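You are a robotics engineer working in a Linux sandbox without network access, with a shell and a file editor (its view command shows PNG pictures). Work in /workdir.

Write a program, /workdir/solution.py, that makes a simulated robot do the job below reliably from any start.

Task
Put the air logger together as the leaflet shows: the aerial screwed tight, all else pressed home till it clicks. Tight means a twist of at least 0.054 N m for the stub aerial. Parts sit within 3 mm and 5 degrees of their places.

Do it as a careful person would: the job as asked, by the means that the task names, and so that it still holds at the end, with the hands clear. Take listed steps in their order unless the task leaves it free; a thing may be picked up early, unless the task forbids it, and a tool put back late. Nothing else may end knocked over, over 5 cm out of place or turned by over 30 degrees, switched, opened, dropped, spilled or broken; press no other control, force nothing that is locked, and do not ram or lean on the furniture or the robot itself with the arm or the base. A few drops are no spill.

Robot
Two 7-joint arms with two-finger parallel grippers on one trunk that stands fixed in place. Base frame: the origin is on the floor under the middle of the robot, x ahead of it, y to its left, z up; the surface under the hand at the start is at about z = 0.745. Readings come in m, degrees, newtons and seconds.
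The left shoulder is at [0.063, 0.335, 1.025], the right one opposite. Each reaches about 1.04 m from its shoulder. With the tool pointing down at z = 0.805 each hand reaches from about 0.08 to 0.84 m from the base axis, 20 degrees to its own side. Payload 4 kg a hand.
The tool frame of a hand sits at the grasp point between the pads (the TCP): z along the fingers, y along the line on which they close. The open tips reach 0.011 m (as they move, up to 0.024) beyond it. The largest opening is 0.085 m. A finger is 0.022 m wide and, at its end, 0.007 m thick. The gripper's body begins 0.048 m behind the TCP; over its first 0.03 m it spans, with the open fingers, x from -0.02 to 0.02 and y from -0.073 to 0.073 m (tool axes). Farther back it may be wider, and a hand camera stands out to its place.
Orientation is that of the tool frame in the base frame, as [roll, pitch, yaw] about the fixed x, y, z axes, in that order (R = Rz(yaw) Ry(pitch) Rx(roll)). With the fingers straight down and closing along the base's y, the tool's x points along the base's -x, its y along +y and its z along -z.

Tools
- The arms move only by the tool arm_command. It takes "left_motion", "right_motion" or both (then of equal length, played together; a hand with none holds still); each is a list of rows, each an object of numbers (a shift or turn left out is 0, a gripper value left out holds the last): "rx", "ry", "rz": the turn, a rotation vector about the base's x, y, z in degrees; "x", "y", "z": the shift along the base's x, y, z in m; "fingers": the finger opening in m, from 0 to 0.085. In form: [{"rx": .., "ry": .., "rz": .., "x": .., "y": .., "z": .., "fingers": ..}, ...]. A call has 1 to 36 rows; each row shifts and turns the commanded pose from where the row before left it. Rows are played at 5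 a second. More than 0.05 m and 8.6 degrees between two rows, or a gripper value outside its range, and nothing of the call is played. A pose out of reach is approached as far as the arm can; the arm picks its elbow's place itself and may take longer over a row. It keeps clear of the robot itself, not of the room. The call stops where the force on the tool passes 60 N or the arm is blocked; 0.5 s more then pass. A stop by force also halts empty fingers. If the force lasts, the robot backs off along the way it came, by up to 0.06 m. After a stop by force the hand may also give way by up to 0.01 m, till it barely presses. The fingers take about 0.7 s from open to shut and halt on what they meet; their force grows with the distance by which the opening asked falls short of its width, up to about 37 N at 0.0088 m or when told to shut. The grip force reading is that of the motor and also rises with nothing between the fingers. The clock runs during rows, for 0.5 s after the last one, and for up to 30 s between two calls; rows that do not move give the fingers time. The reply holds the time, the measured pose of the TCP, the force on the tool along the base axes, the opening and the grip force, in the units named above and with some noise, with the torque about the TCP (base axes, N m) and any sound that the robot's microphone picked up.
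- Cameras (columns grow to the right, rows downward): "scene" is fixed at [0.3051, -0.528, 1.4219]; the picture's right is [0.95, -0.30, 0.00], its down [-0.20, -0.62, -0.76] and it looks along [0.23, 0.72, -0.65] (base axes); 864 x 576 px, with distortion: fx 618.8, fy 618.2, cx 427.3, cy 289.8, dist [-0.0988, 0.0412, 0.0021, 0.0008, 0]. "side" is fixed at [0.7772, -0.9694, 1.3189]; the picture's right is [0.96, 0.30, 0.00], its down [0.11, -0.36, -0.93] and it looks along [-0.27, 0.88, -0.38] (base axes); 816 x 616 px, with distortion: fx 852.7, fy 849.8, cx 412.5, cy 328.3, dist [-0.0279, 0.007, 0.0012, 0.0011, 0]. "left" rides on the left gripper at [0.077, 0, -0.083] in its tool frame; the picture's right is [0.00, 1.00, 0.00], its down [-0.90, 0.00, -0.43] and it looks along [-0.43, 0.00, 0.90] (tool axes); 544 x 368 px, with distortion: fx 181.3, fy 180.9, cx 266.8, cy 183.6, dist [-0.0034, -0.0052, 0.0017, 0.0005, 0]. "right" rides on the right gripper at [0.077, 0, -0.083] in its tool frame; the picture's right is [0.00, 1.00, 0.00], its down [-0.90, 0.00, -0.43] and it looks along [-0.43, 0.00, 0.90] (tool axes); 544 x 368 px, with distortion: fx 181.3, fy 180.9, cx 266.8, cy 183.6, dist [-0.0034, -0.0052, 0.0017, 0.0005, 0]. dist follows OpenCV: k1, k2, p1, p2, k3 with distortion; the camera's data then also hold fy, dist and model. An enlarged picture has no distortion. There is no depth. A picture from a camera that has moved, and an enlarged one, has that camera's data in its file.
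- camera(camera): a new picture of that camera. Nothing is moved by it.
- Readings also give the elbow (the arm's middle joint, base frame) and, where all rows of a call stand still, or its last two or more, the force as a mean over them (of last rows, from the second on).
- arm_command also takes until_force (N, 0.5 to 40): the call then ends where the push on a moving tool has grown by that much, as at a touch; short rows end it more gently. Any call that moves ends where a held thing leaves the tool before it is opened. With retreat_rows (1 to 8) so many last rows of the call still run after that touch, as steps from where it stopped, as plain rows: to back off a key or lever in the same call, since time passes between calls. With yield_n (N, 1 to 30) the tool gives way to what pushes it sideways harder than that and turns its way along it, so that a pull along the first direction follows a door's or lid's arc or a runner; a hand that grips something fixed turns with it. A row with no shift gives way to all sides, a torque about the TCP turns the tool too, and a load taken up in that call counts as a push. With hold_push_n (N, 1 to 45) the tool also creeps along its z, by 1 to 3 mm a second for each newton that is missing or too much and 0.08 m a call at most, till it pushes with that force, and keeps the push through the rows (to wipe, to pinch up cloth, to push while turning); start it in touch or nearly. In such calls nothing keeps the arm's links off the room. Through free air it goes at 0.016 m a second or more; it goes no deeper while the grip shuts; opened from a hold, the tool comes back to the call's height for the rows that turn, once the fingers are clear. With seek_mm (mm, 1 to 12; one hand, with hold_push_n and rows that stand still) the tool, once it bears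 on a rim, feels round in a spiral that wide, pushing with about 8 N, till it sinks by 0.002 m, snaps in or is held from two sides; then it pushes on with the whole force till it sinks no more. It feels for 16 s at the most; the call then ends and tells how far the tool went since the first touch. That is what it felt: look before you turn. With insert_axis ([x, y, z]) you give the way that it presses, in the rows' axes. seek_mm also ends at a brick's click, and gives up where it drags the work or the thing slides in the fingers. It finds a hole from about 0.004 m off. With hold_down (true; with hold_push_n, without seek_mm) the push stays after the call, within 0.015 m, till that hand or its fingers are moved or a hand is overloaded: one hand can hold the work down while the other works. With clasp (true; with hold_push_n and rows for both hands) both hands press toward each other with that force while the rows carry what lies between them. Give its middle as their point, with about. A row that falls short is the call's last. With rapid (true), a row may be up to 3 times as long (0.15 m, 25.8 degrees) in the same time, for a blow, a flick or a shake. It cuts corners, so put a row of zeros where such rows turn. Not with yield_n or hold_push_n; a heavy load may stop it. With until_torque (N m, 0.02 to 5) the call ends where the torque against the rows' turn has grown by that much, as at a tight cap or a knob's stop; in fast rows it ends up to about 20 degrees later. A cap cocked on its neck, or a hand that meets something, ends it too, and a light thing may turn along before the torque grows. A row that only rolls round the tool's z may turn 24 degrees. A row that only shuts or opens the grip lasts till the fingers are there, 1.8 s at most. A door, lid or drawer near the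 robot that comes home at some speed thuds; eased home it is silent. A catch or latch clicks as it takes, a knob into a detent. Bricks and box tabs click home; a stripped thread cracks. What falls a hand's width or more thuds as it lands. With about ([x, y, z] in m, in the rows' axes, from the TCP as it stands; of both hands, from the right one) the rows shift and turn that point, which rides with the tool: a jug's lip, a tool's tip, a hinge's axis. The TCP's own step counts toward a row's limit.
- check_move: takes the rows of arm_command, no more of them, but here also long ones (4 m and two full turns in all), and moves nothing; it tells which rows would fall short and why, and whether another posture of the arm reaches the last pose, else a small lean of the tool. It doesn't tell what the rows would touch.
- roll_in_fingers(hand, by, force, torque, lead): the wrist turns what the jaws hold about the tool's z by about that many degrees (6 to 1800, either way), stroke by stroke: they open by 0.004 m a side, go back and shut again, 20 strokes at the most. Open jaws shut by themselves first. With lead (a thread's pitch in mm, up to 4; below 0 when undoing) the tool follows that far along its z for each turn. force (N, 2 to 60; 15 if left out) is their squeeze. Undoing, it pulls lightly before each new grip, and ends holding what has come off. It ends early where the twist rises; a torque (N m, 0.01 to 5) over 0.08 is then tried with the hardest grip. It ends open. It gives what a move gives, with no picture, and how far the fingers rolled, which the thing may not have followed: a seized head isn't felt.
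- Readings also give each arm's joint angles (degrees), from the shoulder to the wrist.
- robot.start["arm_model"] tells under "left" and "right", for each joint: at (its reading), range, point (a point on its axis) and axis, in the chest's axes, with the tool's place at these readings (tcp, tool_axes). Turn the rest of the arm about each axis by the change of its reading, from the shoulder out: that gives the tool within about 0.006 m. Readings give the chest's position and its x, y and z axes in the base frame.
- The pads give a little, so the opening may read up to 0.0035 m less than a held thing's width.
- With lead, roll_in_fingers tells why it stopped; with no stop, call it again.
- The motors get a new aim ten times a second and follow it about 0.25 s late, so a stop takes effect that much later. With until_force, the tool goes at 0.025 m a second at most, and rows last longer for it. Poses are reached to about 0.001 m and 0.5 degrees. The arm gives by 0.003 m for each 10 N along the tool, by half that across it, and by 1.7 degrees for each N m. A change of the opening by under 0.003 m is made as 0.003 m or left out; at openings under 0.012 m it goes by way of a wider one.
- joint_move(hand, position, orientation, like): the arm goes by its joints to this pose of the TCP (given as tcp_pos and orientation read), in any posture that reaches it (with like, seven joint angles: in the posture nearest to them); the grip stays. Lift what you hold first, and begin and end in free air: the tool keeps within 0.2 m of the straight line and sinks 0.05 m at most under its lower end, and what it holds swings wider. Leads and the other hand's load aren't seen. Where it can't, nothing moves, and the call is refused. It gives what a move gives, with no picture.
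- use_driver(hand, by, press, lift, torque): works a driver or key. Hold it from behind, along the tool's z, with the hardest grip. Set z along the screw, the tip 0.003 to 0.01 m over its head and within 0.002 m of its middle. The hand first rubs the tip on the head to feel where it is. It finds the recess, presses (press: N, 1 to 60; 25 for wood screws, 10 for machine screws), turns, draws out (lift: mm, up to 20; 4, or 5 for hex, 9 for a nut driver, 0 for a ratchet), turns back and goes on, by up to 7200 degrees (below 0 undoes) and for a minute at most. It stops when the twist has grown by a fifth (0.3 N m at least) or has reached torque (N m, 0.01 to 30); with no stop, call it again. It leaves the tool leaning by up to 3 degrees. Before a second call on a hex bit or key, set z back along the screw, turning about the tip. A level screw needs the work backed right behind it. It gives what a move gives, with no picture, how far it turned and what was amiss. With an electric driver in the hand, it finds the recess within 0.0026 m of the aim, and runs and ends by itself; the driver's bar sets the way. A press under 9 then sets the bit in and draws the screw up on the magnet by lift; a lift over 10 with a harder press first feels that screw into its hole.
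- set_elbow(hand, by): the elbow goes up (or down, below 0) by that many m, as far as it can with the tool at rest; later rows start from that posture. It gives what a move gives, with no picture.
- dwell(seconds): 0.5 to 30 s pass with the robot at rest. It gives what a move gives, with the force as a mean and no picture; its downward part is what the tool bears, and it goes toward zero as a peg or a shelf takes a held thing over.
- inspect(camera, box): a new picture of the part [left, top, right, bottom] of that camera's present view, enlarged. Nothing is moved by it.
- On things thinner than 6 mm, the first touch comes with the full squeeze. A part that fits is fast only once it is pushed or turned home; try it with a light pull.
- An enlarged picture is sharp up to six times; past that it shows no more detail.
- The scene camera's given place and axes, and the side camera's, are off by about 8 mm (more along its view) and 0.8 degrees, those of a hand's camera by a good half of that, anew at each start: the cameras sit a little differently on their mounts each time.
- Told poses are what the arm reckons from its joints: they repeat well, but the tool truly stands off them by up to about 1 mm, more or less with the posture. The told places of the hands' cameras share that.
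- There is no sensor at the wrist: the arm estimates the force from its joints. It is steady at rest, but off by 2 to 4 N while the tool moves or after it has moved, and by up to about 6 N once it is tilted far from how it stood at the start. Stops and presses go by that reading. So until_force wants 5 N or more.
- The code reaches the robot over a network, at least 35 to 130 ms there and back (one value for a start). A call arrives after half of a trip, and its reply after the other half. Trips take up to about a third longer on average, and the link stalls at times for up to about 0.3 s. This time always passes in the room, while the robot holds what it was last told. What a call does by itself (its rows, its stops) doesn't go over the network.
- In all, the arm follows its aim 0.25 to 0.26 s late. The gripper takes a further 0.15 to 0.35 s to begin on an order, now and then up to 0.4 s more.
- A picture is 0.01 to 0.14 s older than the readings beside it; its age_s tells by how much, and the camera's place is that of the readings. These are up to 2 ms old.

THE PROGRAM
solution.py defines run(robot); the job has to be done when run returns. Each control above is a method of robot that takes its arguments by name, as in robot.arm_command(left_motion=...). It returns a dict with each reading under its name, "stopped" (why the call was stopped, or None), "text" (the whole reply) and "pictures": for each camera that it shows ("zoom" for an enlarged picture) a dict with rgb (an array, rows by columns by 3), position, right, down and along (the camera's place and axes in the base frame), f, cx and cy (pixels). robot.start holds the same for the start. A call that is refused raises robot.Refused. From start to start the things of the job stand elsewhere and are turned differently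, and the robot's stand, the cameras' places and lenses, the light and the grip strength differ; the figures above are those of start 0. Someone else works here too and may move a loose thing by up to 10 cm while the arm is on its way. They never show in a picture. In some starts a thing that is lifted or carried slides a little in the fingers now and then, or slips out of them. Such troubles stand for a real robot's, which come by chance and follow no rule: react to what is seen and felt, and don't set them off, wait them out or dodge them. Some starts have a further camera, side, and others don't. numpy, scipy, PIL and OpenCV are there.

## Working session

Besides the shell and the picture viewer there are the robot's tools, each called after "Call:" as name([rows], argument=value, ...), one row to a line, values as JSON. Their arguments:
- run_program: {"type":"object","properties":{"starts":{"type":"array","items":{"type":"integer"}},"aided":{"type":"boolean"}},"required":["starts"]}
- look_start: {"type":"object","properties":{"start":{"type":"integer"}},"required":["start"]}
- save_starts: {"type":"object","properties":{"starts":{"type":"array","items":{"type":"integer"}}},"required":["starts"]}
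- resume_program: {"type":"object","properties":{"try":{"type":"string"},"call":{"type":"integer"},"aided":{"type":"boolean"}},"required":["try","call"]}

Start 0 reads:
clock: 0.0
left_tcp_pos: [0.5308, 0.3344, 1.007]
left_orientation: [179.9, 0.0, -179.9]
left_force: [0.0, 0.0, 0.0]
left_torque: [0.0, 0.0, 0.0]
left_opening: 0.0853
left_finger_force: 0.0
left_joint angles: [29.7, 28.6, 48.3, 84.6, -21.5, 76.4, -160.0]
left_elbow: [0.242, 0.2349, 1.3921]
right_tcp_pos: [0.3756, -0.02, 1.0371]
right_orientation: [-180.0, 0.0, -180.0]
right_force: [0.0, 0.0, 0.0]
right_torque: [0.0, 0.0, 0.0]
right_opening: 0.0853
right_finger_force: 0.0
right_joint angles: [42.0, 19.1, -3.2, 84.9, 1.1, 76.0, 134.7]
right_elbow: [0.1659, -0.2421, 1.422]
chest position: [0.0001, -0.0, 1.0248]
chest axes: [[1.0, 0.0004, 0.0], [-0.0004, 1.0, 0.0], [0.0, 0.0, 1.0]]
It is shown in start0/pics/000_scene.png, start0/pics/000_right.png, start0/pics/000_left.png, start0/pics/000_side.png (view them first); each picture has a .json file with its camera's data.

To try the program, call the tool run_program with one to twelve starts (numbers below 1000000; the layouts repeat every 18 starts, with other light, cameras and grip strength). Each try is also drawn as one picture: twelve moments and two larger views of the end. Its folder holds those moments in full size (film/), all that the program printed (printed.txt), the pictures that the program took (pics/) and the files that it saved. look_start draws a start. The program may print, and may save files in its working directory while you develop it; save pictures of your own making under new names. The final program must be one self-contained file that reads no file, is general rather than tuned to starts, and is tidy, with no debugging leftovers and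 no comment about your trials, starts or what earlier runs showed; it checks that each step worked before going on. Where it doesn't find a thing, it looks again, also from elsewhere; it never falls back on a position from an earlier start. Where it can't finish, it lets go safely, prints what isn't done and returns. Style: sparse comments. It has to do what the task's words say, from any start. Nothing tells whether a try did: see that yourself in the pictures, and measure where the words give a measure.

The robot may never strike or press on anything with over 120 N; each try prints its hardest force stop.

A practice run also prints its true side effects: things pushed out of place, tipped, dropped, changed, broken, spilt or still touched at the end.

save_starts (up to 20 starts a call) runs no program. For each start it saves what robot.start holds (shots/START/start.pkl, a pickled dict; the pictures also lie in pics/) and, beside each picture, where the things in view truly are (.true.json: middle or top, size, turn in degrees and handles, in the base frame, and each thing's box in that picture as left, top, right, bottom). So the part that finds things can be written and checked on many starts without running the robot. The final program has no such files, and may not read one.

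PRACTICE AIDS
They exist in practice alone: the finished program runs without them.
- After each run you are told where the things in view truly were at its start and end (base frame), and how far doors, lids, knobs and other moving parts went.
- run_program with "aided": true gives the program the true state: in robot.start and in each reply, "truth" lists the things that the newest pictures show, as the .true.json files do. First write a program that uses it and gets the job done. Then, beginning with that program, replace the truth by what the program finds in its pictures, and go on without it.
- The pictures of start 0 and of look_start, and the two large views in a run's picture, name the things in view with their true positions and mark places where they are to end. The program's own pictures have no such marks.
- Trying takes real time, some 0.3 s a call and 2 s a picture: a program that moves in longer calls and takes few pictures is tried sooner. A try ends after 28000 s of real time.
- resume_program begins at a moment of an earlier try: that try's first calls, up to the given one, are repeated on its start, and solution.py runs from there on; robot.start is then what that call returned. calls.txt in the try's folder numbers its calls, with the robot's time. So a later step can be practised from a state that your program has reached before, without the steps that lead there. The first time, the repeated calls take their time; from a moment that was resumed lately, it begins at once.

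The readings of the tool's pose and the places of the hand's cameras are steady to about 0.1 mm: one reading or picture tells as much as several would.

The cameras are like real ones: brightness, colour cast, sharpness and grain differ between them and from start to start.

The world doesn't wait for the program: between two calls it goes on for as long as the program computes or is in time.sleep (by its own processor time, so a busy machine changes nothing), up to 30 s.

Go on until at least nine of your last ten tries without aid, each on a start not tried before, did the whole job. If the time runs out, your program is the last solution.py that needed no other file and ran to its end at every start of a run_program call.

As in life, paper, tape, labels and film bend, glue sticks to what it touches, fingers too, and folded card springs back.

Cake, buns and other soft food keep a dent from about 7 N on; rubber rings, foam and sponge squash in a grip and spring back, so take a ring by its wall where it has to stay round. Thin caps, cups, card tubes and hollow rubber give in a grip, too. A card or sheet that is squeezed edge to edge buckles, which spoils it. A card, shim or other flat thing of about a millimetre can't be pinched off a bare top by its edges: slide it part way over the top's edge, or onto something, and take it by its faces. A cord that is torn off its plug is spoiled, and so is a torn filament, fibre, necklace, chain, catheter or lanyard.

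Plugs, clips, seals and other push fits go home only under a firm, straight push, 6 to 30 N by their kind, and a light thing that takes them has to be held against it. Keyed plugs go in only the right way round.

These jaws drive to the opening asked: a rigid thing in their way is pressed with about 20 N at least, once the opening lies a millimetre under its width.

```bash
cd /workdir; ls -laR . | head -50; for f in start0/pics/*.json; do echo $f; cat $f; echo; done
```

```text
.:
total 16
drwxr-xr-x  4 agent agent 4096 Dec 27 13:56 .
drwxr-xr-x 22 root  root  4096 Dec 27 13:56 ..
drwxr-xr-x  2 agent agent 4096 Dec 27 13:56 pics
drwxr-xr-x  3 agent agent 4096 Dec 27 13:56 start0

./pics:
total 8
drwxr-xr-x 2 agent agent 4096 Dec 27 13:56 .
drwxr-xr-x 4 agent agent 4096 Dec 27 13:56 ..

./start0:
total 12
drwxr-xr-x 3 agent agent 4096 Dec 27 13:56 .
drwxr-xr-x 4 agent agent 4096 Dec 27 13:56 ..
drwxr-xr-x 2 agent agent 4096 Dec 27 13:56 pics

./start0/pics:
total 1696
drwxr-xr-x 2 agent agent   4096 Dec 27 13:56 .
drwxr-xr-x 3 agent agent   4096 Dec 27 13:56 ..
-rw-r--r-- 1 agent agent    268 Jan  1  1970 000_left.json
-rw-r--r-- 1 agent agent 248636 Jan  1  1970 000_left.png
-rw-r--r-- 1 agent agent    275 Jan  1  1970 000_right.json
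-rw-r--r-- 1 agent agent 253604 Jan  1  1970 000_right.png
-rw-r--r-- 1 agent agent    273 Jan  1  1970 000_scene.json
-rw-r--r-- 1 agent agent 585897 Jan  1  1970 000_scene.png
-rw-r--r-- 1 agent agent    270 Jan  1  1970 000_side.json
-rw-r--r-- 1 agent agent 618318 Jan  1  1970 000_side.png
start0/pics/000_left.json
{"position": [0.4537, 0.3341, 1.0903], "right": [-0.0024, 1.0, 0.0024], "down": [0.9028, 0.0011, 0.43], "along": [0.43, 0.0033, -0.9028], "f": 181.3, "cx": 266.8, "cy": 183.6, "fy": 180.9, "dist": [-0.0034, -0.0052, 0.0017, 0.0005, 0], "model": "radial", "age_s": 0.1}
start0/pics/000_right.json
{"position": [0.2993, -0.0208, 1.1195], "right": [-0.0008, 1.0, 0.0023], "down": [0.9032, -0.0003, 0.4293], "along": [0.4292, 0.0025, -0.9032], "f": 181.3, "cx": 266.8, "cy": 183.6, "fy": 180.9, "dist": [-0.0034, -0.0052, 0.0017, 0.0005, 0], "model": "radial", "age_s": 0.07}
start0/pics/000_scene.json
{"position": [0.3051, -0.528, 1.4219], "right": [0.9531, -0.3025, 0.0], "down": [-0.1979, -0.6234, -0.7565], "along": [0.2289, 0.721, -0.654], "f": 618.8, "cx": 427.3, "cy": 289.8, "fy": 618.2, "dist": [-0.0988, 0.0412, 0.0021, 0.0008, 0], "model": "radial", "age_s": 0.08}
start0/pics/000_side.json
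{"position": [0.7772, -0.9694, 1.3189], "right": [0.9554, 0.2952, 0.0], "down": [0.1122, -0.363, -0.925], "along": [-0.273, 0.8838, -0.38], "f": 852.7, "cx": 412.5, "cy": 328.3, "fy": 849.8, "dist": [-0.0279, 0.007, 0.0012, 0.0011, 0], "model": "radial", "age_s": 0.095}
```

View /workdir/start0/pics/000_scene.png

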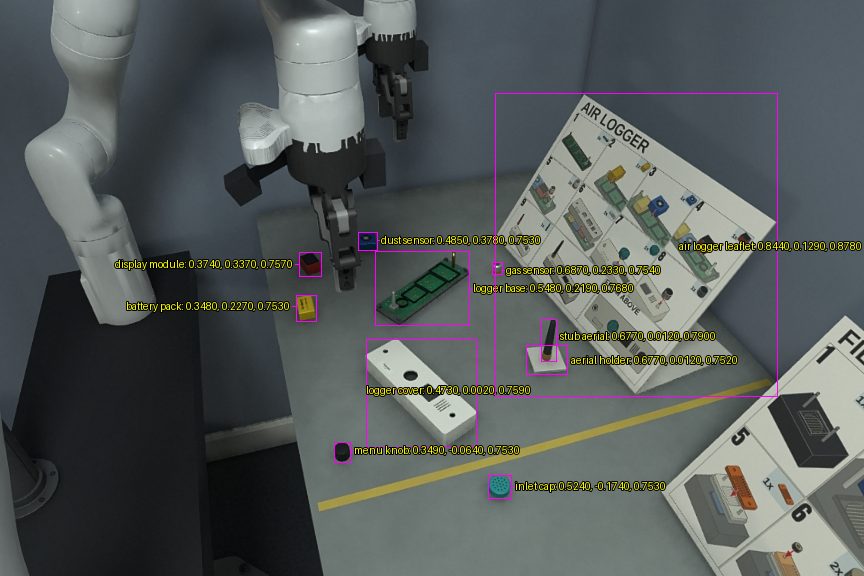

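View /workdir/start0/pics/000_side.png

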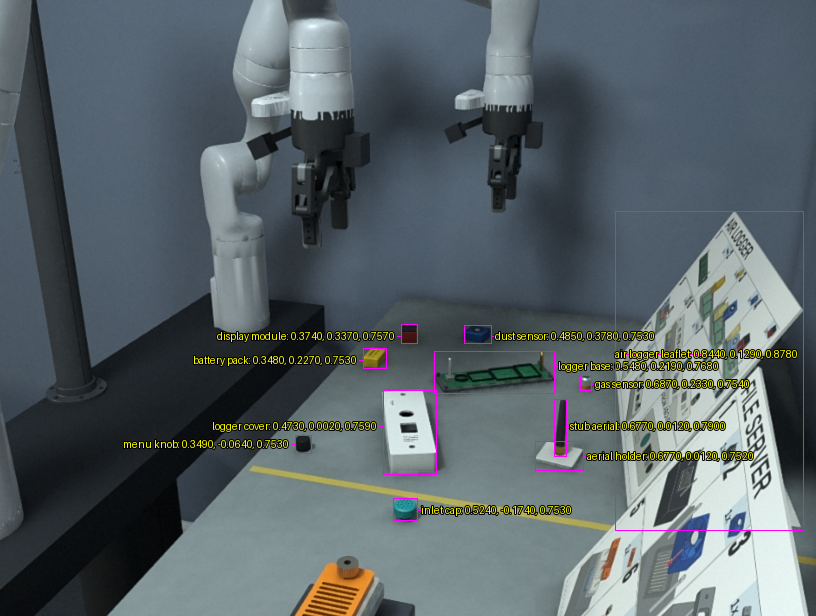

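View /workdir/start0/pics/000_right.png

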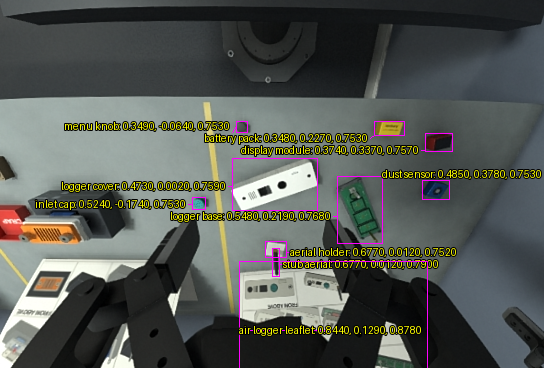

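View /workdir/start0/pics/000_left.png

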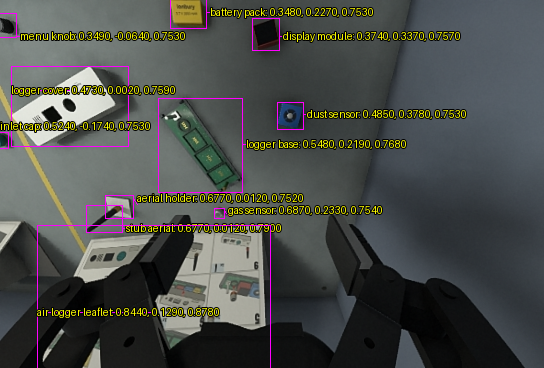

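Call:
save_starts(starts=[0,1,2,3,4,5,6,7,8,9,10,11,12,13,14,15,16,17])

```text
shots/0: start.pkl, pics/000_scene.true.json, pics/000_right.true.json, pics/000_left.true.json, pics/000_side.true.json
shots/1: start.pkl, pics/000_scene.true.json, pics/000_right.true.json, pics/000_left.true.json, pics/000_side.true.json
shots/2: start.pkl, pics/000_scene.true.json, pics/000_right.true.json, pics/000_left.true.json, pics/000_side.true.json
shots/3: start.pkl, pics/000_scene.true.json, pics/000_right.true.json, pics/000_left.true.json, pics/000_side.true.json
shots/4: start.pkl, pics/000_scene.true.json, pics/000_right.true.json, pics/000_left.true.json, pics/000_side.true.json
shots/5: start.pkl, pics/000_scene.true.json, pics/000_right.true.json, pics/000_left.true.json, pics/000_side.true.json
shots/6: start.pkl, pics/000_scene.true.json, pics/000_right.true.json, pics/000_left.true.json, pics/000_side.true.json
shots/7: start.pkl, pics/000_scene.true.json, pics/000_right.true.json, pics/000_left.true.json, pics/000_side.true.json
shots/8: start.pkl, pics/000_scene.true.json, pics/000_right.true.json, pics/000_left.true.json, pics/000_side.true.json
shots/9: start.pkl, pics/000_scene.true.json, pics/000_right.true.json, pics/000_left.true.json, pics/000_side.true.json
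shots/10: start.pkl, pics/000_scene.true.json, pics/000_right.true.json, pics/000_left.true.json, pics/000_side.true.json
shots/11: start.pkl, pics/000_scene.true.json, pics/000_right.true.json, pics/000_left.true.json, pics/000_side.true.json
shots/12: start.pkl, pics/000_scene.true.json, pics/000_right.true.json, pics/000_left.true.json, pics/000_side.true.json
shots/13: start.pkl, pics/000_scene.true.json, pics/000_right.true.json, pics/000_left.true.json, pics/000_side.true.json
shots/14: start.pkl, pics/000_scene.true.json, pics/000_right.true.json, pics/000_left.true.json, pics/000_side.true.json
shots/15: start.pkl, pics/000_scene.true.json, pics/000_right.true.json, pics/000_left.true.json, pics/000_side.true.json
shots/16: start.pkl, pics/000_scene.true.json, pics/000_right.true.json, pics/000_left.true.json, pics/000_side.true.json
shots/17: start.pkl, pics/000_scene.true.json, pics/000_right.true.json, pics/000_left.true.json, pics/000_side.true.json
```

```bash
cd /workdir; nproc; free -g; python3 -c "import cv2, scipy, numpy, sys; print(cv2.__version__, scipy.__version__, numpy.__version__, sys.version)"; pip list 2>/dev/null | head -60; ls -R shots | head -30
```

```text
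2
               total        used        free      shared  buff/cache   available
Mem:               3           0           3           0           0           3
Swap:              0           0           0
4.12.0 1.16.1 2.3.5 3.13.15 (main, Aug  5 2026, 12:25:43) [GCC 15.3.0]
shots:
0
1
10
11
12
13
14
15
16
17
2
3
4
5
6
7
8
9

shots/0:
pics
start.pkl

shots/0/pics:
000_left.json
000_left.png
000_left.true.json
000_right.json
000_right.png
```

```bash
cd /workdir; cat shots/0/pics/000_scene.true.json; echo; python3 -c "
import pickle
s=pickle.load(open('shots/0/start.pkl','rb'))
for k,v in s.items():
    if k=='pictures':
        for c,p in v.items(): print(c,{a:(b if a!='rgb' else b.shape) for a,b in p.items()})
    else: print(k,':',v)
"
```

```text
{"time_s": 0.0, "things": [{"name": "logger base", "centre": [0.548, 0.219, 0.768], "size": [0.18, 0.058, 0.046], "yaw": -149.0, "tilt": 0, "foot_top_z": [0.745, 0.791], "box": [375, 251, 469, 325]}, {"name": "battery pack", "centre": [0.348, 0.227, 0.753], "size": [0.026, 0.042, 0.017], "yaw": -1.0, "tilt": 0, "foot_top_z": [0.745, 0.762], "box": [296, 295, 316, 321]}, {"name": "dust sensor", "centre": [0.485, 0.378, 0.753], "size": [0.036, 0.036, 0.016], "yaw": -11.0, "tilt": 0, "foot_top_z": [0.745, 0.761], "box": [358, 232, 377, 250]}, {"name": "display module", "centre": [0.374, 0.337, 0.757], "size": [0.032, 0.026, 0.023], "yaw": -75.0, "tilt": 0, "foot_top_z": [0.745, 0.768], "box": [299, 252, 321, 276]}, {"name": "gas sensor", "centre": [0.687, 0.233, 0.754], "size": [0.017, 0.017, 0.018], "yaw": -111.0, "tilt": 0, "foot_top_z": [0.745, 0.763], "box": [492, 262, 502, 274]}, {"name": "logger cover", "centre": [0.473, 0.002, 0.759], "size": [0.18, 0.058, 0.028], "yaw": -68.0, "tilt": 0, "foot_top_z": [0.745, 0.773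], "box": [366, 339, 476, 447]}, {"name": "inlet cap", "centre": [0.524, -0.174, 0.753], "size": [0.027, 0.027, 0.016], "yaw": -155.0, "tilt": 0, "foot_top_z": [0.745, 0.761], "box": [488, 475, 511, 498]}, {"name": "menu knob", "centre": [0.349, -0.064, 0.753], "size": [0.02, 0.02, 0.016], "yaw": -173.0, "tilt": 0, "foot_top_z": [0.745, 0.761], "box": [334, 442, 350, 462]}, {"name": "stub aerial", "centre": [0.677, 0.012, 0.79], "size": [0.014, 0.014, 0.078], "yaw": 80.0, "tilt": 0, "foot_top_z": [0.751, 0.829], "box": [541, 319, 556, 361]}, {"name": "air logger leaflet", "centre": [0.844, 0.129, 0.878], "size": [0.42, 0.193, 0.265], "yaw": -84.0, "tilt": 0, "foot_top_z": [0.745, 1.01], "box": [495, 93, 777, 396]}, {"name": "aerial holder", "centre": [0.677, 0.012, 0.752], "size": [0.05, 0.05, 0.014], "yaw": -100.0, "tilt": 0, "foot_top_z": [0.745, 0.759], "box": [526, 345, 567, 374]}]}
stopped : None
text : clock: 0.0
left_tcp_pos: [0.5308, 0.3344, 1.007]
left_orientation: [179.9, 0.0, -179.9]
left_force: [0.0, 0.0, 0.0]
left_torque: [0.0, 0.0, 0.0]
left_opening: 0.0853
left_finger_force: 0.0
left_joint angles: [29.7, 28.6, 48.3, 84.6, -21.5, 76.4, -160.0]
left_elbow: [0.242, 0.2349, 1.3921]
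right_tcp_pos: [0.3756, -0.02, 1.0371]
right_orientation: [-180.0, 0.0, -180.0]
right_force: [0.0, 0.0, 0.0]
right_torque: [0.0, 0.0, 0.0]
right_opening: 0.0853
right_finger_force: 0.0
right_joint angles: [42.0, 19.1, -3.2, 84.9, 1.1, 76.0, 134.7]
right_elbow: [0.1659, -0.2421, 1.422]
chest position: [0.0001, -0.0, 1.0248]
chest axes: [[1.0, 0.0004, 0.0], [-0.0004, 1.0, 0.0], [0.0, 0.0, 1.0]]
clock : 0.0
left_tcp_pos : [0.5308, 0.3344, 1.007]
left_orientation : [179.9, 0.0, -179.9]
left_force : [0.0, 0.0, 0.0]
left_torque : [0.0, 0.0, 0.0]
left_opening : 0.0853
left_finger_force : 0.0
left_joint angles : [29.7, 28.6, 48.3, 84.6, -21.5, 76.4, -160.0]
left_elbow : [0.242, 0.2349, 1.3921]
right_tcp_pos : [0.3756, -0.02, 1.0371]
right_orientation : [-180.0, 0.0, -180.0]
right_force : [0.0, 0.0, 0.0]
right_torque : [0.0, 0.0, 0.0]
right_opening : 0.0853
right_finger_force : 0.0
right_joint angles : [42.0, 19.1, -3.2, 84.9, 1.1, 76.0, 134.7]
right_elbow : [0.1659, -0.2421, 1.422]
chest position : [0.0001, -0.0, 1.0248]
chest axes : [[1.0, 0.0004, 0.0], [-0.0004, 1.0, 0.0], [0.0, 0.0, 1.0]]
scene {'position': array([ 0.3051, -0.528 ,  1.4219]), 'right': array([ 0.9531, -0.3025,  0.    ]), 'down': array([-0.1979, -0.6234, -0.7565]), 'along': array([ 0.2289,  0.721 , -0.654 ]), 'f': 618.8, 'cx': 427.3, 'cy': 289.8, 'fy': 618.2, 'dist': array([-0.0988,  0.0412,  0.0021,  0.0008,  0.    ]), 'model': 'radial', 'age_s': 0.08, 'rgb': (576, 864, 3)}
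right {'position': array([ 0.2993, -0.0208,  1.1195]), 'right': array([-8.0e-04,  1.0e+00,  2.3e-03]), 'down': array([ 9.032e-01, -3.000e-04,  4.293e-01]), 'along': array([ 0.4292,  0.0025, -0.9032]), 'f': 181.3, 'cx': 266.8, 'cy': 183.6, 'fy': 180.9, 'dist': array([-0.0034, -0.0052,  0.0017,  0.0005,  0.    ]), 'model': 'radial', 'age_s': 0.07, 'rgb': (368, 544, 3)}
left {'position': array([0.4537, 0.3341, 1.0903]), 'right': array([-0.0024,  1.    ,  0.0024]), 'down': array([0.9028, 0.0011, 0.43  ]), 'along': array([ 0.43  ,  0.0033, -0.9028]), 'f': 181.3, 'cx': 266.8, 'cy': 183.6, 'fy': 180.9, 'dist': array([-0.0034, -0.0052,  0.0017,  0.0005,  0.    ]), 'model': 'radial', 'age_s': 0.1, 'rgb': (368, 544, 3)}
side {'position': array([ 0.7772, -0.9694,  1.3189]), 'right': array([0.9554, 0.2952, 0.    ]), 'down': array([ 0.1122, -0.363 , -0.925 ]), 'along': array([-0.273 ,  0.8838, -0.38  ]), 'f': 852.7, 'cx': 412.5, 'cy': 328.3, 'fy': 849.8, 'dist': array([-0.0279,  0.007 ,  0.0012,  0.0011,  0.    ]), 'model': 'radial', 'age_s': 0.095, 'rgb': (616, 816, 3)}
arm_model : {'left': {'at': [29.71, 28.57, 48.31, 84.56, -21.51, 76.45, -159.96], 'range': [[-175.0, 175.0], [-126.0, 126.0], [-175.0, 175.0], [2.0, 145.0], [-175.0, 175.0], [-117.0, 117.0], [-175.0, 175.0]], 'point': [[0.06, 0.33, -0.1284], [0.0627, 0.3347, 0.0], [0.1532, 0.2903, 0.1848], [0.2421, 0.2347, 0.3672], [0.4339, 0.2988, 0.3163], [0.5307, 0.3341, 0.2916], [0.5309, 0.3341, 0.1241]], 'axis': [[0.0, 0.0, -1.0], [0.4956, 0.8686, 0.0], [0.4154, -0.237, 0.8782], [-0.24, 0.9027, 0.3572], [0.9129, 0.335, -0.2334], [-0.3444, 0.9388, 0.0007], [0.0007, 0.001, -1.0]], 'slides': [False, False, False, False, False, False, False], 'tcp': [0.531, 0.3342, -0.0179], 'tool_axes': [[-1.0, -0.0017, -0.0007], [-0.0017, 1.0, 0.001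], [0.0007, 0.001, -1.0]]}, 'right': {'at': [42.0, 19.12, -3.25, 84.91, 1.07, 75.97, 134.68], 'range': [[-175.0, 175.0], [-126.0, 126.0], [-175.0, 175.0], [2.0, 145.0], [-175.0, 175.0], [-117.0, 117.0], [-175.0, 175.0]], 'point': [[0.06, -0.33, -0.1284], [0.0636, -0.334, 0.0], [0.1191, -0.2926, 0.1988], [0.1658, -0.242, 0.3977], [0.3034, -0.0937, 0.3474], [0.3756, -0.0205, 0.3218], [0.3755, -0.0202, 0.1543]], 'axis': [[0.0, 0.0, 1.0], [-0.6691, 0.7432, 0.0], [-0.2434, -0.2191, -0.9448], [-0.7078, 0.7062, 0.0185], [-0.6822, -0.69, 0.2419], [-0.7111, 0.7031, 0.0005], [0.0, -0.0007, 1.0]], 'slides': [False, False, False, False, False, False, False], 'tcp': [0.3755, -0.0201, 0.0123], 'tool_axes': [[-1.0, -0.0001, 0.0], [-0.0001, 1.0, 0.0007], [0.0, 0.0007, -1.0]]}}
```

```bash
cd /workdir; cat > solution.py <<'E'
import numpy as np
def run(robot):
    r=robot.inspect(camera="scene", box=[490,85,785,400])
    print(r["text"])
    print({a:b for a,b in r["pictures"]["zoom"].items() if a!='rgb'}, r["pictures"]["zoom"]["rgb"].shape)
    r=robot.inspect(camera="scene", box=[530,95,680,245])
    r=robot.inspect(camera="scene", box=[630,160,780,310])
    r=robot.inspect(camera="scene", box=[490,160,640,310])
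    r=robot.inspect(camera="scene", box=[560,240,710,390])
    r=robot.inspect(camera="scene", box=[360,225,490,335])
    r=robot.inspect(camera="left", box=[140,80,270,200])
    print(r["text"])
    print({a:b for a,b in r["pictures"]["zoom"].items() if a!='rgb'}, r["pictures"]["zoom"]["rgb"].shape)
    r=robot.camera(camera="left")
    print(r["text"])
    print(r.keys())
E
```

```text
(no output)
```

Call:
run_program(starts=[0], aided=true)

```text
start 0: the program ran to its end; ended at 1 s after 8 calls; force stops 0; side effects: none; picture: runs/002_start0/film.png
truly, at the start (base frame, m): logger base middle [0.548, 0.219, 0.768], turned -149.0 degrees; battery pack middle [0.348, 0.227, 0.753], turned -1.0 degrees; dust sensor middle [0.485, 0.378, 0.753], turned -11.0 degrees; display module middle [0.374, 0.337, 0.757], turned -75.0 degrees; gas sensor middle [0.687, 0.233, 0.754], turned -111.0 degrees; logger cover middle [0.473, 0.002, 0.759], turned -68.0 degrees; inlet cap middle [0.524, -0.174, 0.753], turned -155.0 degrees; menu knob middle [0.349, -0.064, 0.753], turned -173.0 degrees; stub aerial middle [0.677, 0.012, 0.79], turned 80.0 degrees; air logger leaflet middle [0.844, 0.129, 0.878], turned -84.0 degrees; aerial holder middle [0.677, 0.012, 0.752], turned -100.0 degrees
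truly, at the end (base frame, m): logger base middle [0.548, 0.219, 0.768], turned -149.0 degrees; battery pack middle [0.348, 0.227, 0.753], turned -1.0 degrees; dust sensor middle [0.485, 0.378, 0.753], turned -11.0 degrees; display module middle [0.374, 0.337, 0.757], turned -75.0 degrees; gas sensor middle [0.687, 0.233, 0.754], turned -111.0 degrees; logger cover middle [0.473, 0.002, 0.759], turned -68.0 degrees; inlet cap middle [0.524, -0.174, 0.753], turned -155.0 degrees; menu knob middle [0.349, -0.064, 0.753], turned -173.0 degrees; stub aerial middle [0.677, 0.012, 0.79], turned 80.0 degrees; air logger leaflet middle [0.844, 0.129, 0.878], turned -84.0 degrees; aerial holder middle [0.677, 0.012, 0.752], turned -100.0 degrees
1.76 times; it has an f, cx and cy of its own
{'position': array([ 0.3051, -0.528 ,  1.4219]), 'right': array([ 0.9531, -0.3025,  0.    ]), 'down': array([-0.1979, -0.6234, -0.7565]), 'along': array([ 0.2289,  0.721 , -0.654 ]), 'f': 1089.7, 'cx': 49.3, 'cy': 376.5, 'age_s': 0.066} (576, 864, 3)
3.06 times; it has an f, cx and cy of its own
{'position': array([0.4538, 0.3339, 1.0903]), 'right': array([-0.0021,  1.    ,  0.0024]), 'down': array([9.028e-01, 9.000e-04, 4.300e-01]), 'along': array([ 0.43  ,  0.0031, -0.9028]), 'f': 554.2, 'cx': 462.7, 'cy': 320.9, 'age_s': 0.101} (371, 544, 3)
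taken
dict_keys(['stopped', 'text', 'taken', 'truth', 'pictures'])
```

```bash
cd /workdir; ls -R runs | head -70; cat runs/002_start0/calls.txt
```

```text
runs:
002_start0

runs/002_start0:
calls.txt
film
film.png
pics
printed.txt
solution.py

runs/002_start0/film:
00_0s.png
01_0s.png
02_0s.png
03_0s.png
04_0s.png
05_0s.png
06_1s.png
07_1s.png
08_1s.png
09_1s.png
10_1s.png
11_1s.png

runs/002_start0/pics:
000_left.json
000_left.png
000_right.json
000_right.png
000_scene.json
000_scene.png
000_side.json
000_side.png
001_zoom.json
001_zoom.png
002_zoom.json
002_zoom.png
003_zoom.json
003_zoom.png
004_zoom.json
004_zoom.png
005_zoom.json
005_zoom.png
006_zoom.json
006_zoom.png
007_zoom.json
007_zoom.png
008_left.json
008_left.png
1 0.1 s inspect
2 0.2 s inspect
3 0.3 s inspect
4 0.3 s inspect
5 0.4 s inspect
6 0.5 s inspect
7 0.6 s inspect
8 0.6 s camera
```

View /workdir/runs/002_start0/pics/001_zoom.png

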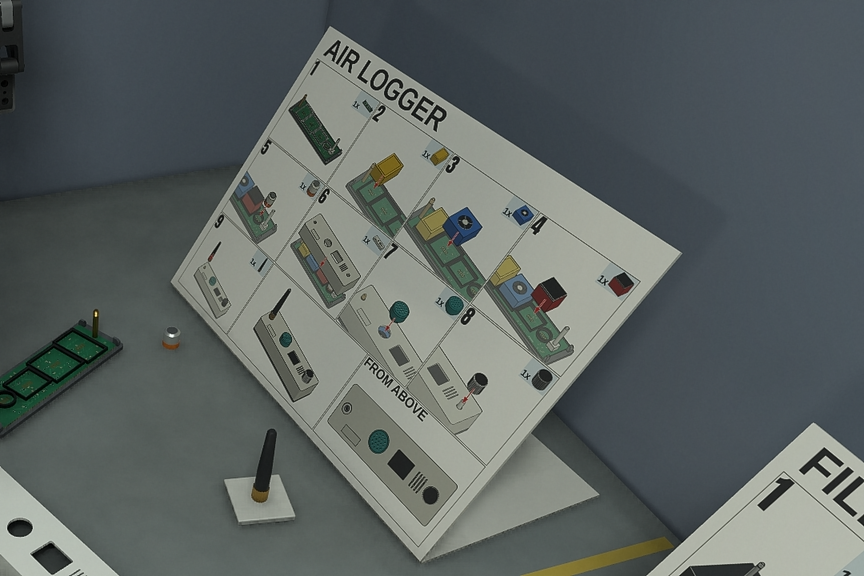

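View /workdir/runs/002_start0/pics/006_zoom.png

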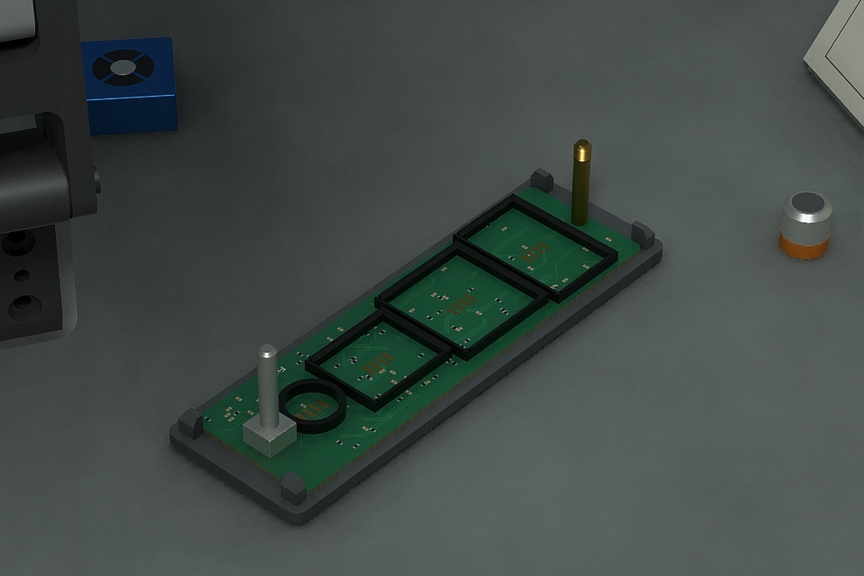

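View /workdir/runs/002_start0/pics/007_zoom.png

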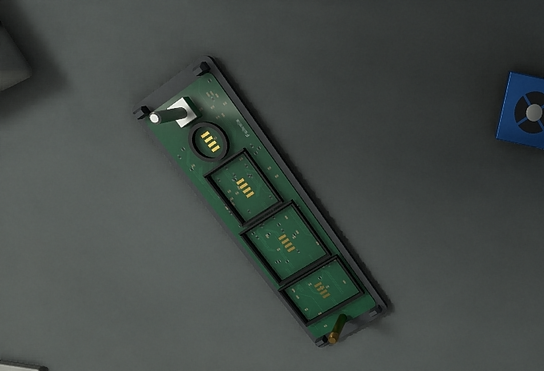

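View /workdir/runs/002_start0/film.png

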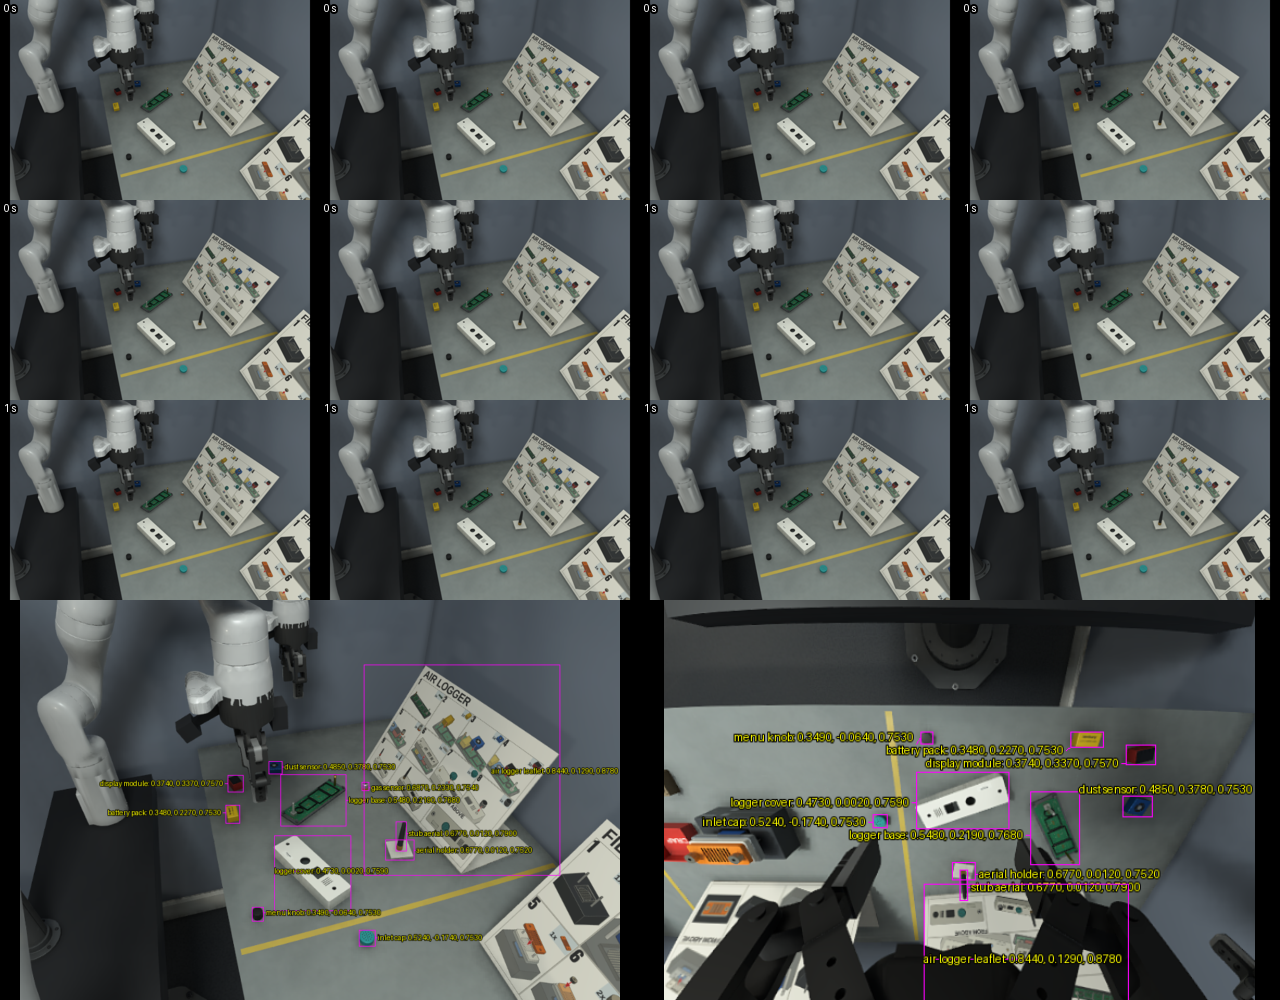

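```bash
cd /workdir; cat > tools.py <<'E'
import pickle, json, numpy as np, cv2
from PIL import Image
def montage(imgs, cols, out, scale=1.0):
    imgs=[np.array(Image.open(i).convert('RGB')) if isinstance(i,str) else i for i in imgs]
    imgs=[np.dstack([i]*3) if i.ndim==2 else i for i in imgs]
    imgs=[cv2.resize(i,None,fx=scale,fy=scale,interpolation=cv2.INTER_AREA if scale<1 else cv2.INTER_CUBIC) for i in imgs]
    h=max(i.shape[0] for i in imgs); w=max(i.shape[1] for i in imgs)
    rows=(len(imgs)+cols-1)//cols
    M=np.zeros((rows*h,cols*w,3),np.uint8)
    for k,i in enumerate(imgs):
        M[(k//cols)*h:(k//cols)*h+i.shape[0],(k%cols)*w:(k%cols)*w+i.shape[1]]=i
    Image.fromarray(M).save(out)
def load(s): return pickle.load(open(f'/workdir/shots/{s}/start.pkl','rb'))
def truth(s):
    import glob
    T={}
    for f in glob.glob(f'/workdir/shots/{s}/pics/*.true.json'):
        for t in json.load(open(f))['things']: T[t['name']]=t
    return T
E
python3 -c "
from tools import *
montage([f'runs/002_start0/pics/00{i}_zoom.png' for i in (2,3,4,5)],2,'pics/m.png')
montage([load(s)['pictures']['scene']['rgb'] for s in range(9)],3,'pics/m1.png',0.7)
montage([load(s)['pictures']['scene']['rgb'] for s in range(9,18)],3,'pics/m2.png',0.7)
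for s in range(18):
    S=load(s); T=truth(s)
    print(s,S['left_tcp_pos'],S['right_tcp_pos'],S['left_orientation'],S['right_orientation'],S['pictures']['scene']['position'],S['chest position'],list(S['pictures']))
    for n,t in T.items(): print('    ',n,t['centre'],t['size'],t['yaw'],t['tilt'],t['foot_top_z'])
" > layouts.txt; head -40 layouts.txt
```

```text
0 [0.5308, 0.3344, 1.007] [0.3756, -0.02, 1.0371] [179.9, 0.0, -179.9] [-180.0, 0.0, -180.0] [ 0.3051 -0.528   1.4219] [0.0001, -0.0, 1.0248] ['scene', 'right', 'left', 'side']
     logger base [0.548, 0.219, 0.768] [0.18, 0.058, 0.046] -149.0 0 [0.745, 0.791]
     battery pack [0.348, 0.227, 0.753] [0.026, 0.042, 0.017] -1.0 0 [0.745, 0.762]
     dust sensor [0.485, 0.378, 0.753] [0.036, 0.036, 0.016] -11.0 0 [0.745, 0.761]
     display module [0.374, 0.337, 0.757] [0.032, 0.026, 0.023] -75.0 0 [0.745, 0.768]
     gas sensor [0.687, 0.233, 0.754] [0.017, 0.017, 0.018] -111.0 0 [0.745, 0.763]
     logger cover [0.473, 0.002, 0.759] [0.18, 0.058, 0.028] -68.0 0 [0.745, 0.773]
     inlet cap [0.524, -0.174, 0.753] [0.027, 0.027, 0.016] -155.0 0 [0.745, 0.761]
     menu knob [0.349, -0.064, 0.753] [0.02, 0.02, 0.016] -173.0 0 [0.745, 0.761]
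     stub aerial [0.677, 0.012, 0.79] [0.014, 0.014, 0.078] 80.0 0 [0.751, 0.829]
     air logger leaflet [0.844, 0.129, 0.878] [0.42, 0.193, 0.265] -84.0 0 [0.745, 1.01]
     aerial holder [0.677, 0.012, 0.752] [0.05, 0.05, 0.014] -100.0 0 [0.745, 0.759]
1 [0.3958, 0.373, 1.0109] [0.373, -0.0489, 1.0836] [179.9, 0.1, 179.9] [180.0, 0.0, -180.0] [ 0.6829 -0.2879  1.5363] [0.0001, -0.0002, 1.0247] ['scene', 'right', 'left', 'side']
     logger base [0.43, 0.078, 0.768] [0.18, 0.058, 0.046] 90.0 0 [0.745, 0.791]
     battery pack [0.525, 0.015, 0.753] [0.026, 0.042, 0.017] 81.0 0 [0.745, 0.762]
     dust sensor [0.369, 0.373, 0.753] [0.036, 0.036, 0.016] -59.0 0 [0.745, 0.761]
     display module [0.486, 0.284, 0.757] [0.032, 0.026, 0.023] -75.0 0 [0.745, 0.768]
     gas sensor [0.417, 0.283, 0.754] [0.017, 0.017, 0.018] -120.0 0 [0.745, 0.763]
     logger cover [0.292, 0.1, 0.759] [0.18, 0.058, 0.028] 6.0 0 [0.745, 0.773]
     inlet cap [0.3, -0.07, 0.753] [0.027, 0.027, 0.016] -20.0 0 [0.745, 0.761]
     menu knob [0.286, -0.019, 0.753] [0.02, 0.02, 0.016] 177.0 0 [0.745, 0.761]
     stub aerial [0.564, -0.05, 0.79] [0.014, 0.014, 0.078] 111.0 0 [0.751, 0.829]
     aerial holder [0.564, -0.05, 0.752] [0.05, 0.05, 0.014] -69.0 0 [0.745, 0.759]
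2 [0.4388, 0.4203, 1.0923] [0.5364, -0.0842, 0.9917] [180.0, 0.2, -179.9] [180.0, 0.1, 180.0] [ 0.0783 -0.3489  1.3983] [0.0001, -0.0001, 1.0248] ['scene', 'right', 'left', 'side']
     logger base [0.614, 0.249, 0.768] [0.18, 0.058, 0.046] 84.0 0 [0.745, 0.791]
     battery pack [0.403, 0.361, 0.753] [0.026, 0.042, 0.017] -115.0 0 [0.745, 0.762]
     dust sensor [0.471, 0.423, 0.753] [0.036, 0.036, 0.016] 71.0 0 [0.745, 0.761]
     display module [0.546, 0.096, 0.757] [0.032, 0.026, 0.023] -138.0 0 [0.745, 0.768]
     gas sensor [0.46, 0.074, 0.754] [0.017, 0.017, 0.018] 53.0 0 [0.745, 0.763]
     logger cover [0.424, 0.232, 0.759] [0.18, 0.058, 0.028] -169.0 0 [0.745, 0.773]
     inlet cap [0.508, -0.008, 0.753] [0.027, 0.027, 0.016] -168.0 0 [0.745, 0.761]
     menu knob [0.445, 0.126, 0.753] [0.02, 0.02, 0.016] -166.0 0 [0.745, 0.761]
     stub aerial [0.578, -0.01, 0.79] [0.014, 0.014, 0.078] 59.0 0 [0.751, 0.829]
     aerial holder [0.578, -0.01, 0.752] [0.05, 0.05, 0.014] -121.0 0 [0.745, 0.759]
     air logger leaflet [0.803, 0.13, 0.878] [0.42, 0.193, 0.265] -96.0 0 [0.745, 1.01]
     steel thumb nut [0.495, -0.458, 0.849] [0.019, 0.019, 0.012] -90.0 0 [0.843, 0.855]
     fan guard [0.495, -0.5, 0.839] [0.104, 0.044, 0.008] -90.0 0 [0.835, 0.843]
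     dust filter [0.495, -0.5, 0.831] [0.11, 0.051, 0.008] -90.0 0 [0.827, 0.835]
3 [0.4466, 0.3093, 1.0369] [0.3754, -0.0223, 1.0218] [179.8, 0.1, -180.0] [179.9, 0.0, -179.9] [ 0.8173 -0.264   1.6077] [-0.0001, 0.0001, 1.0248] ['scene', 'right', 'left', 'side']
     logger base [0.499, 0.123, 0.768] [0.18, 0.058, 0.046] -33.0 0 [0.745, 0.791]
```

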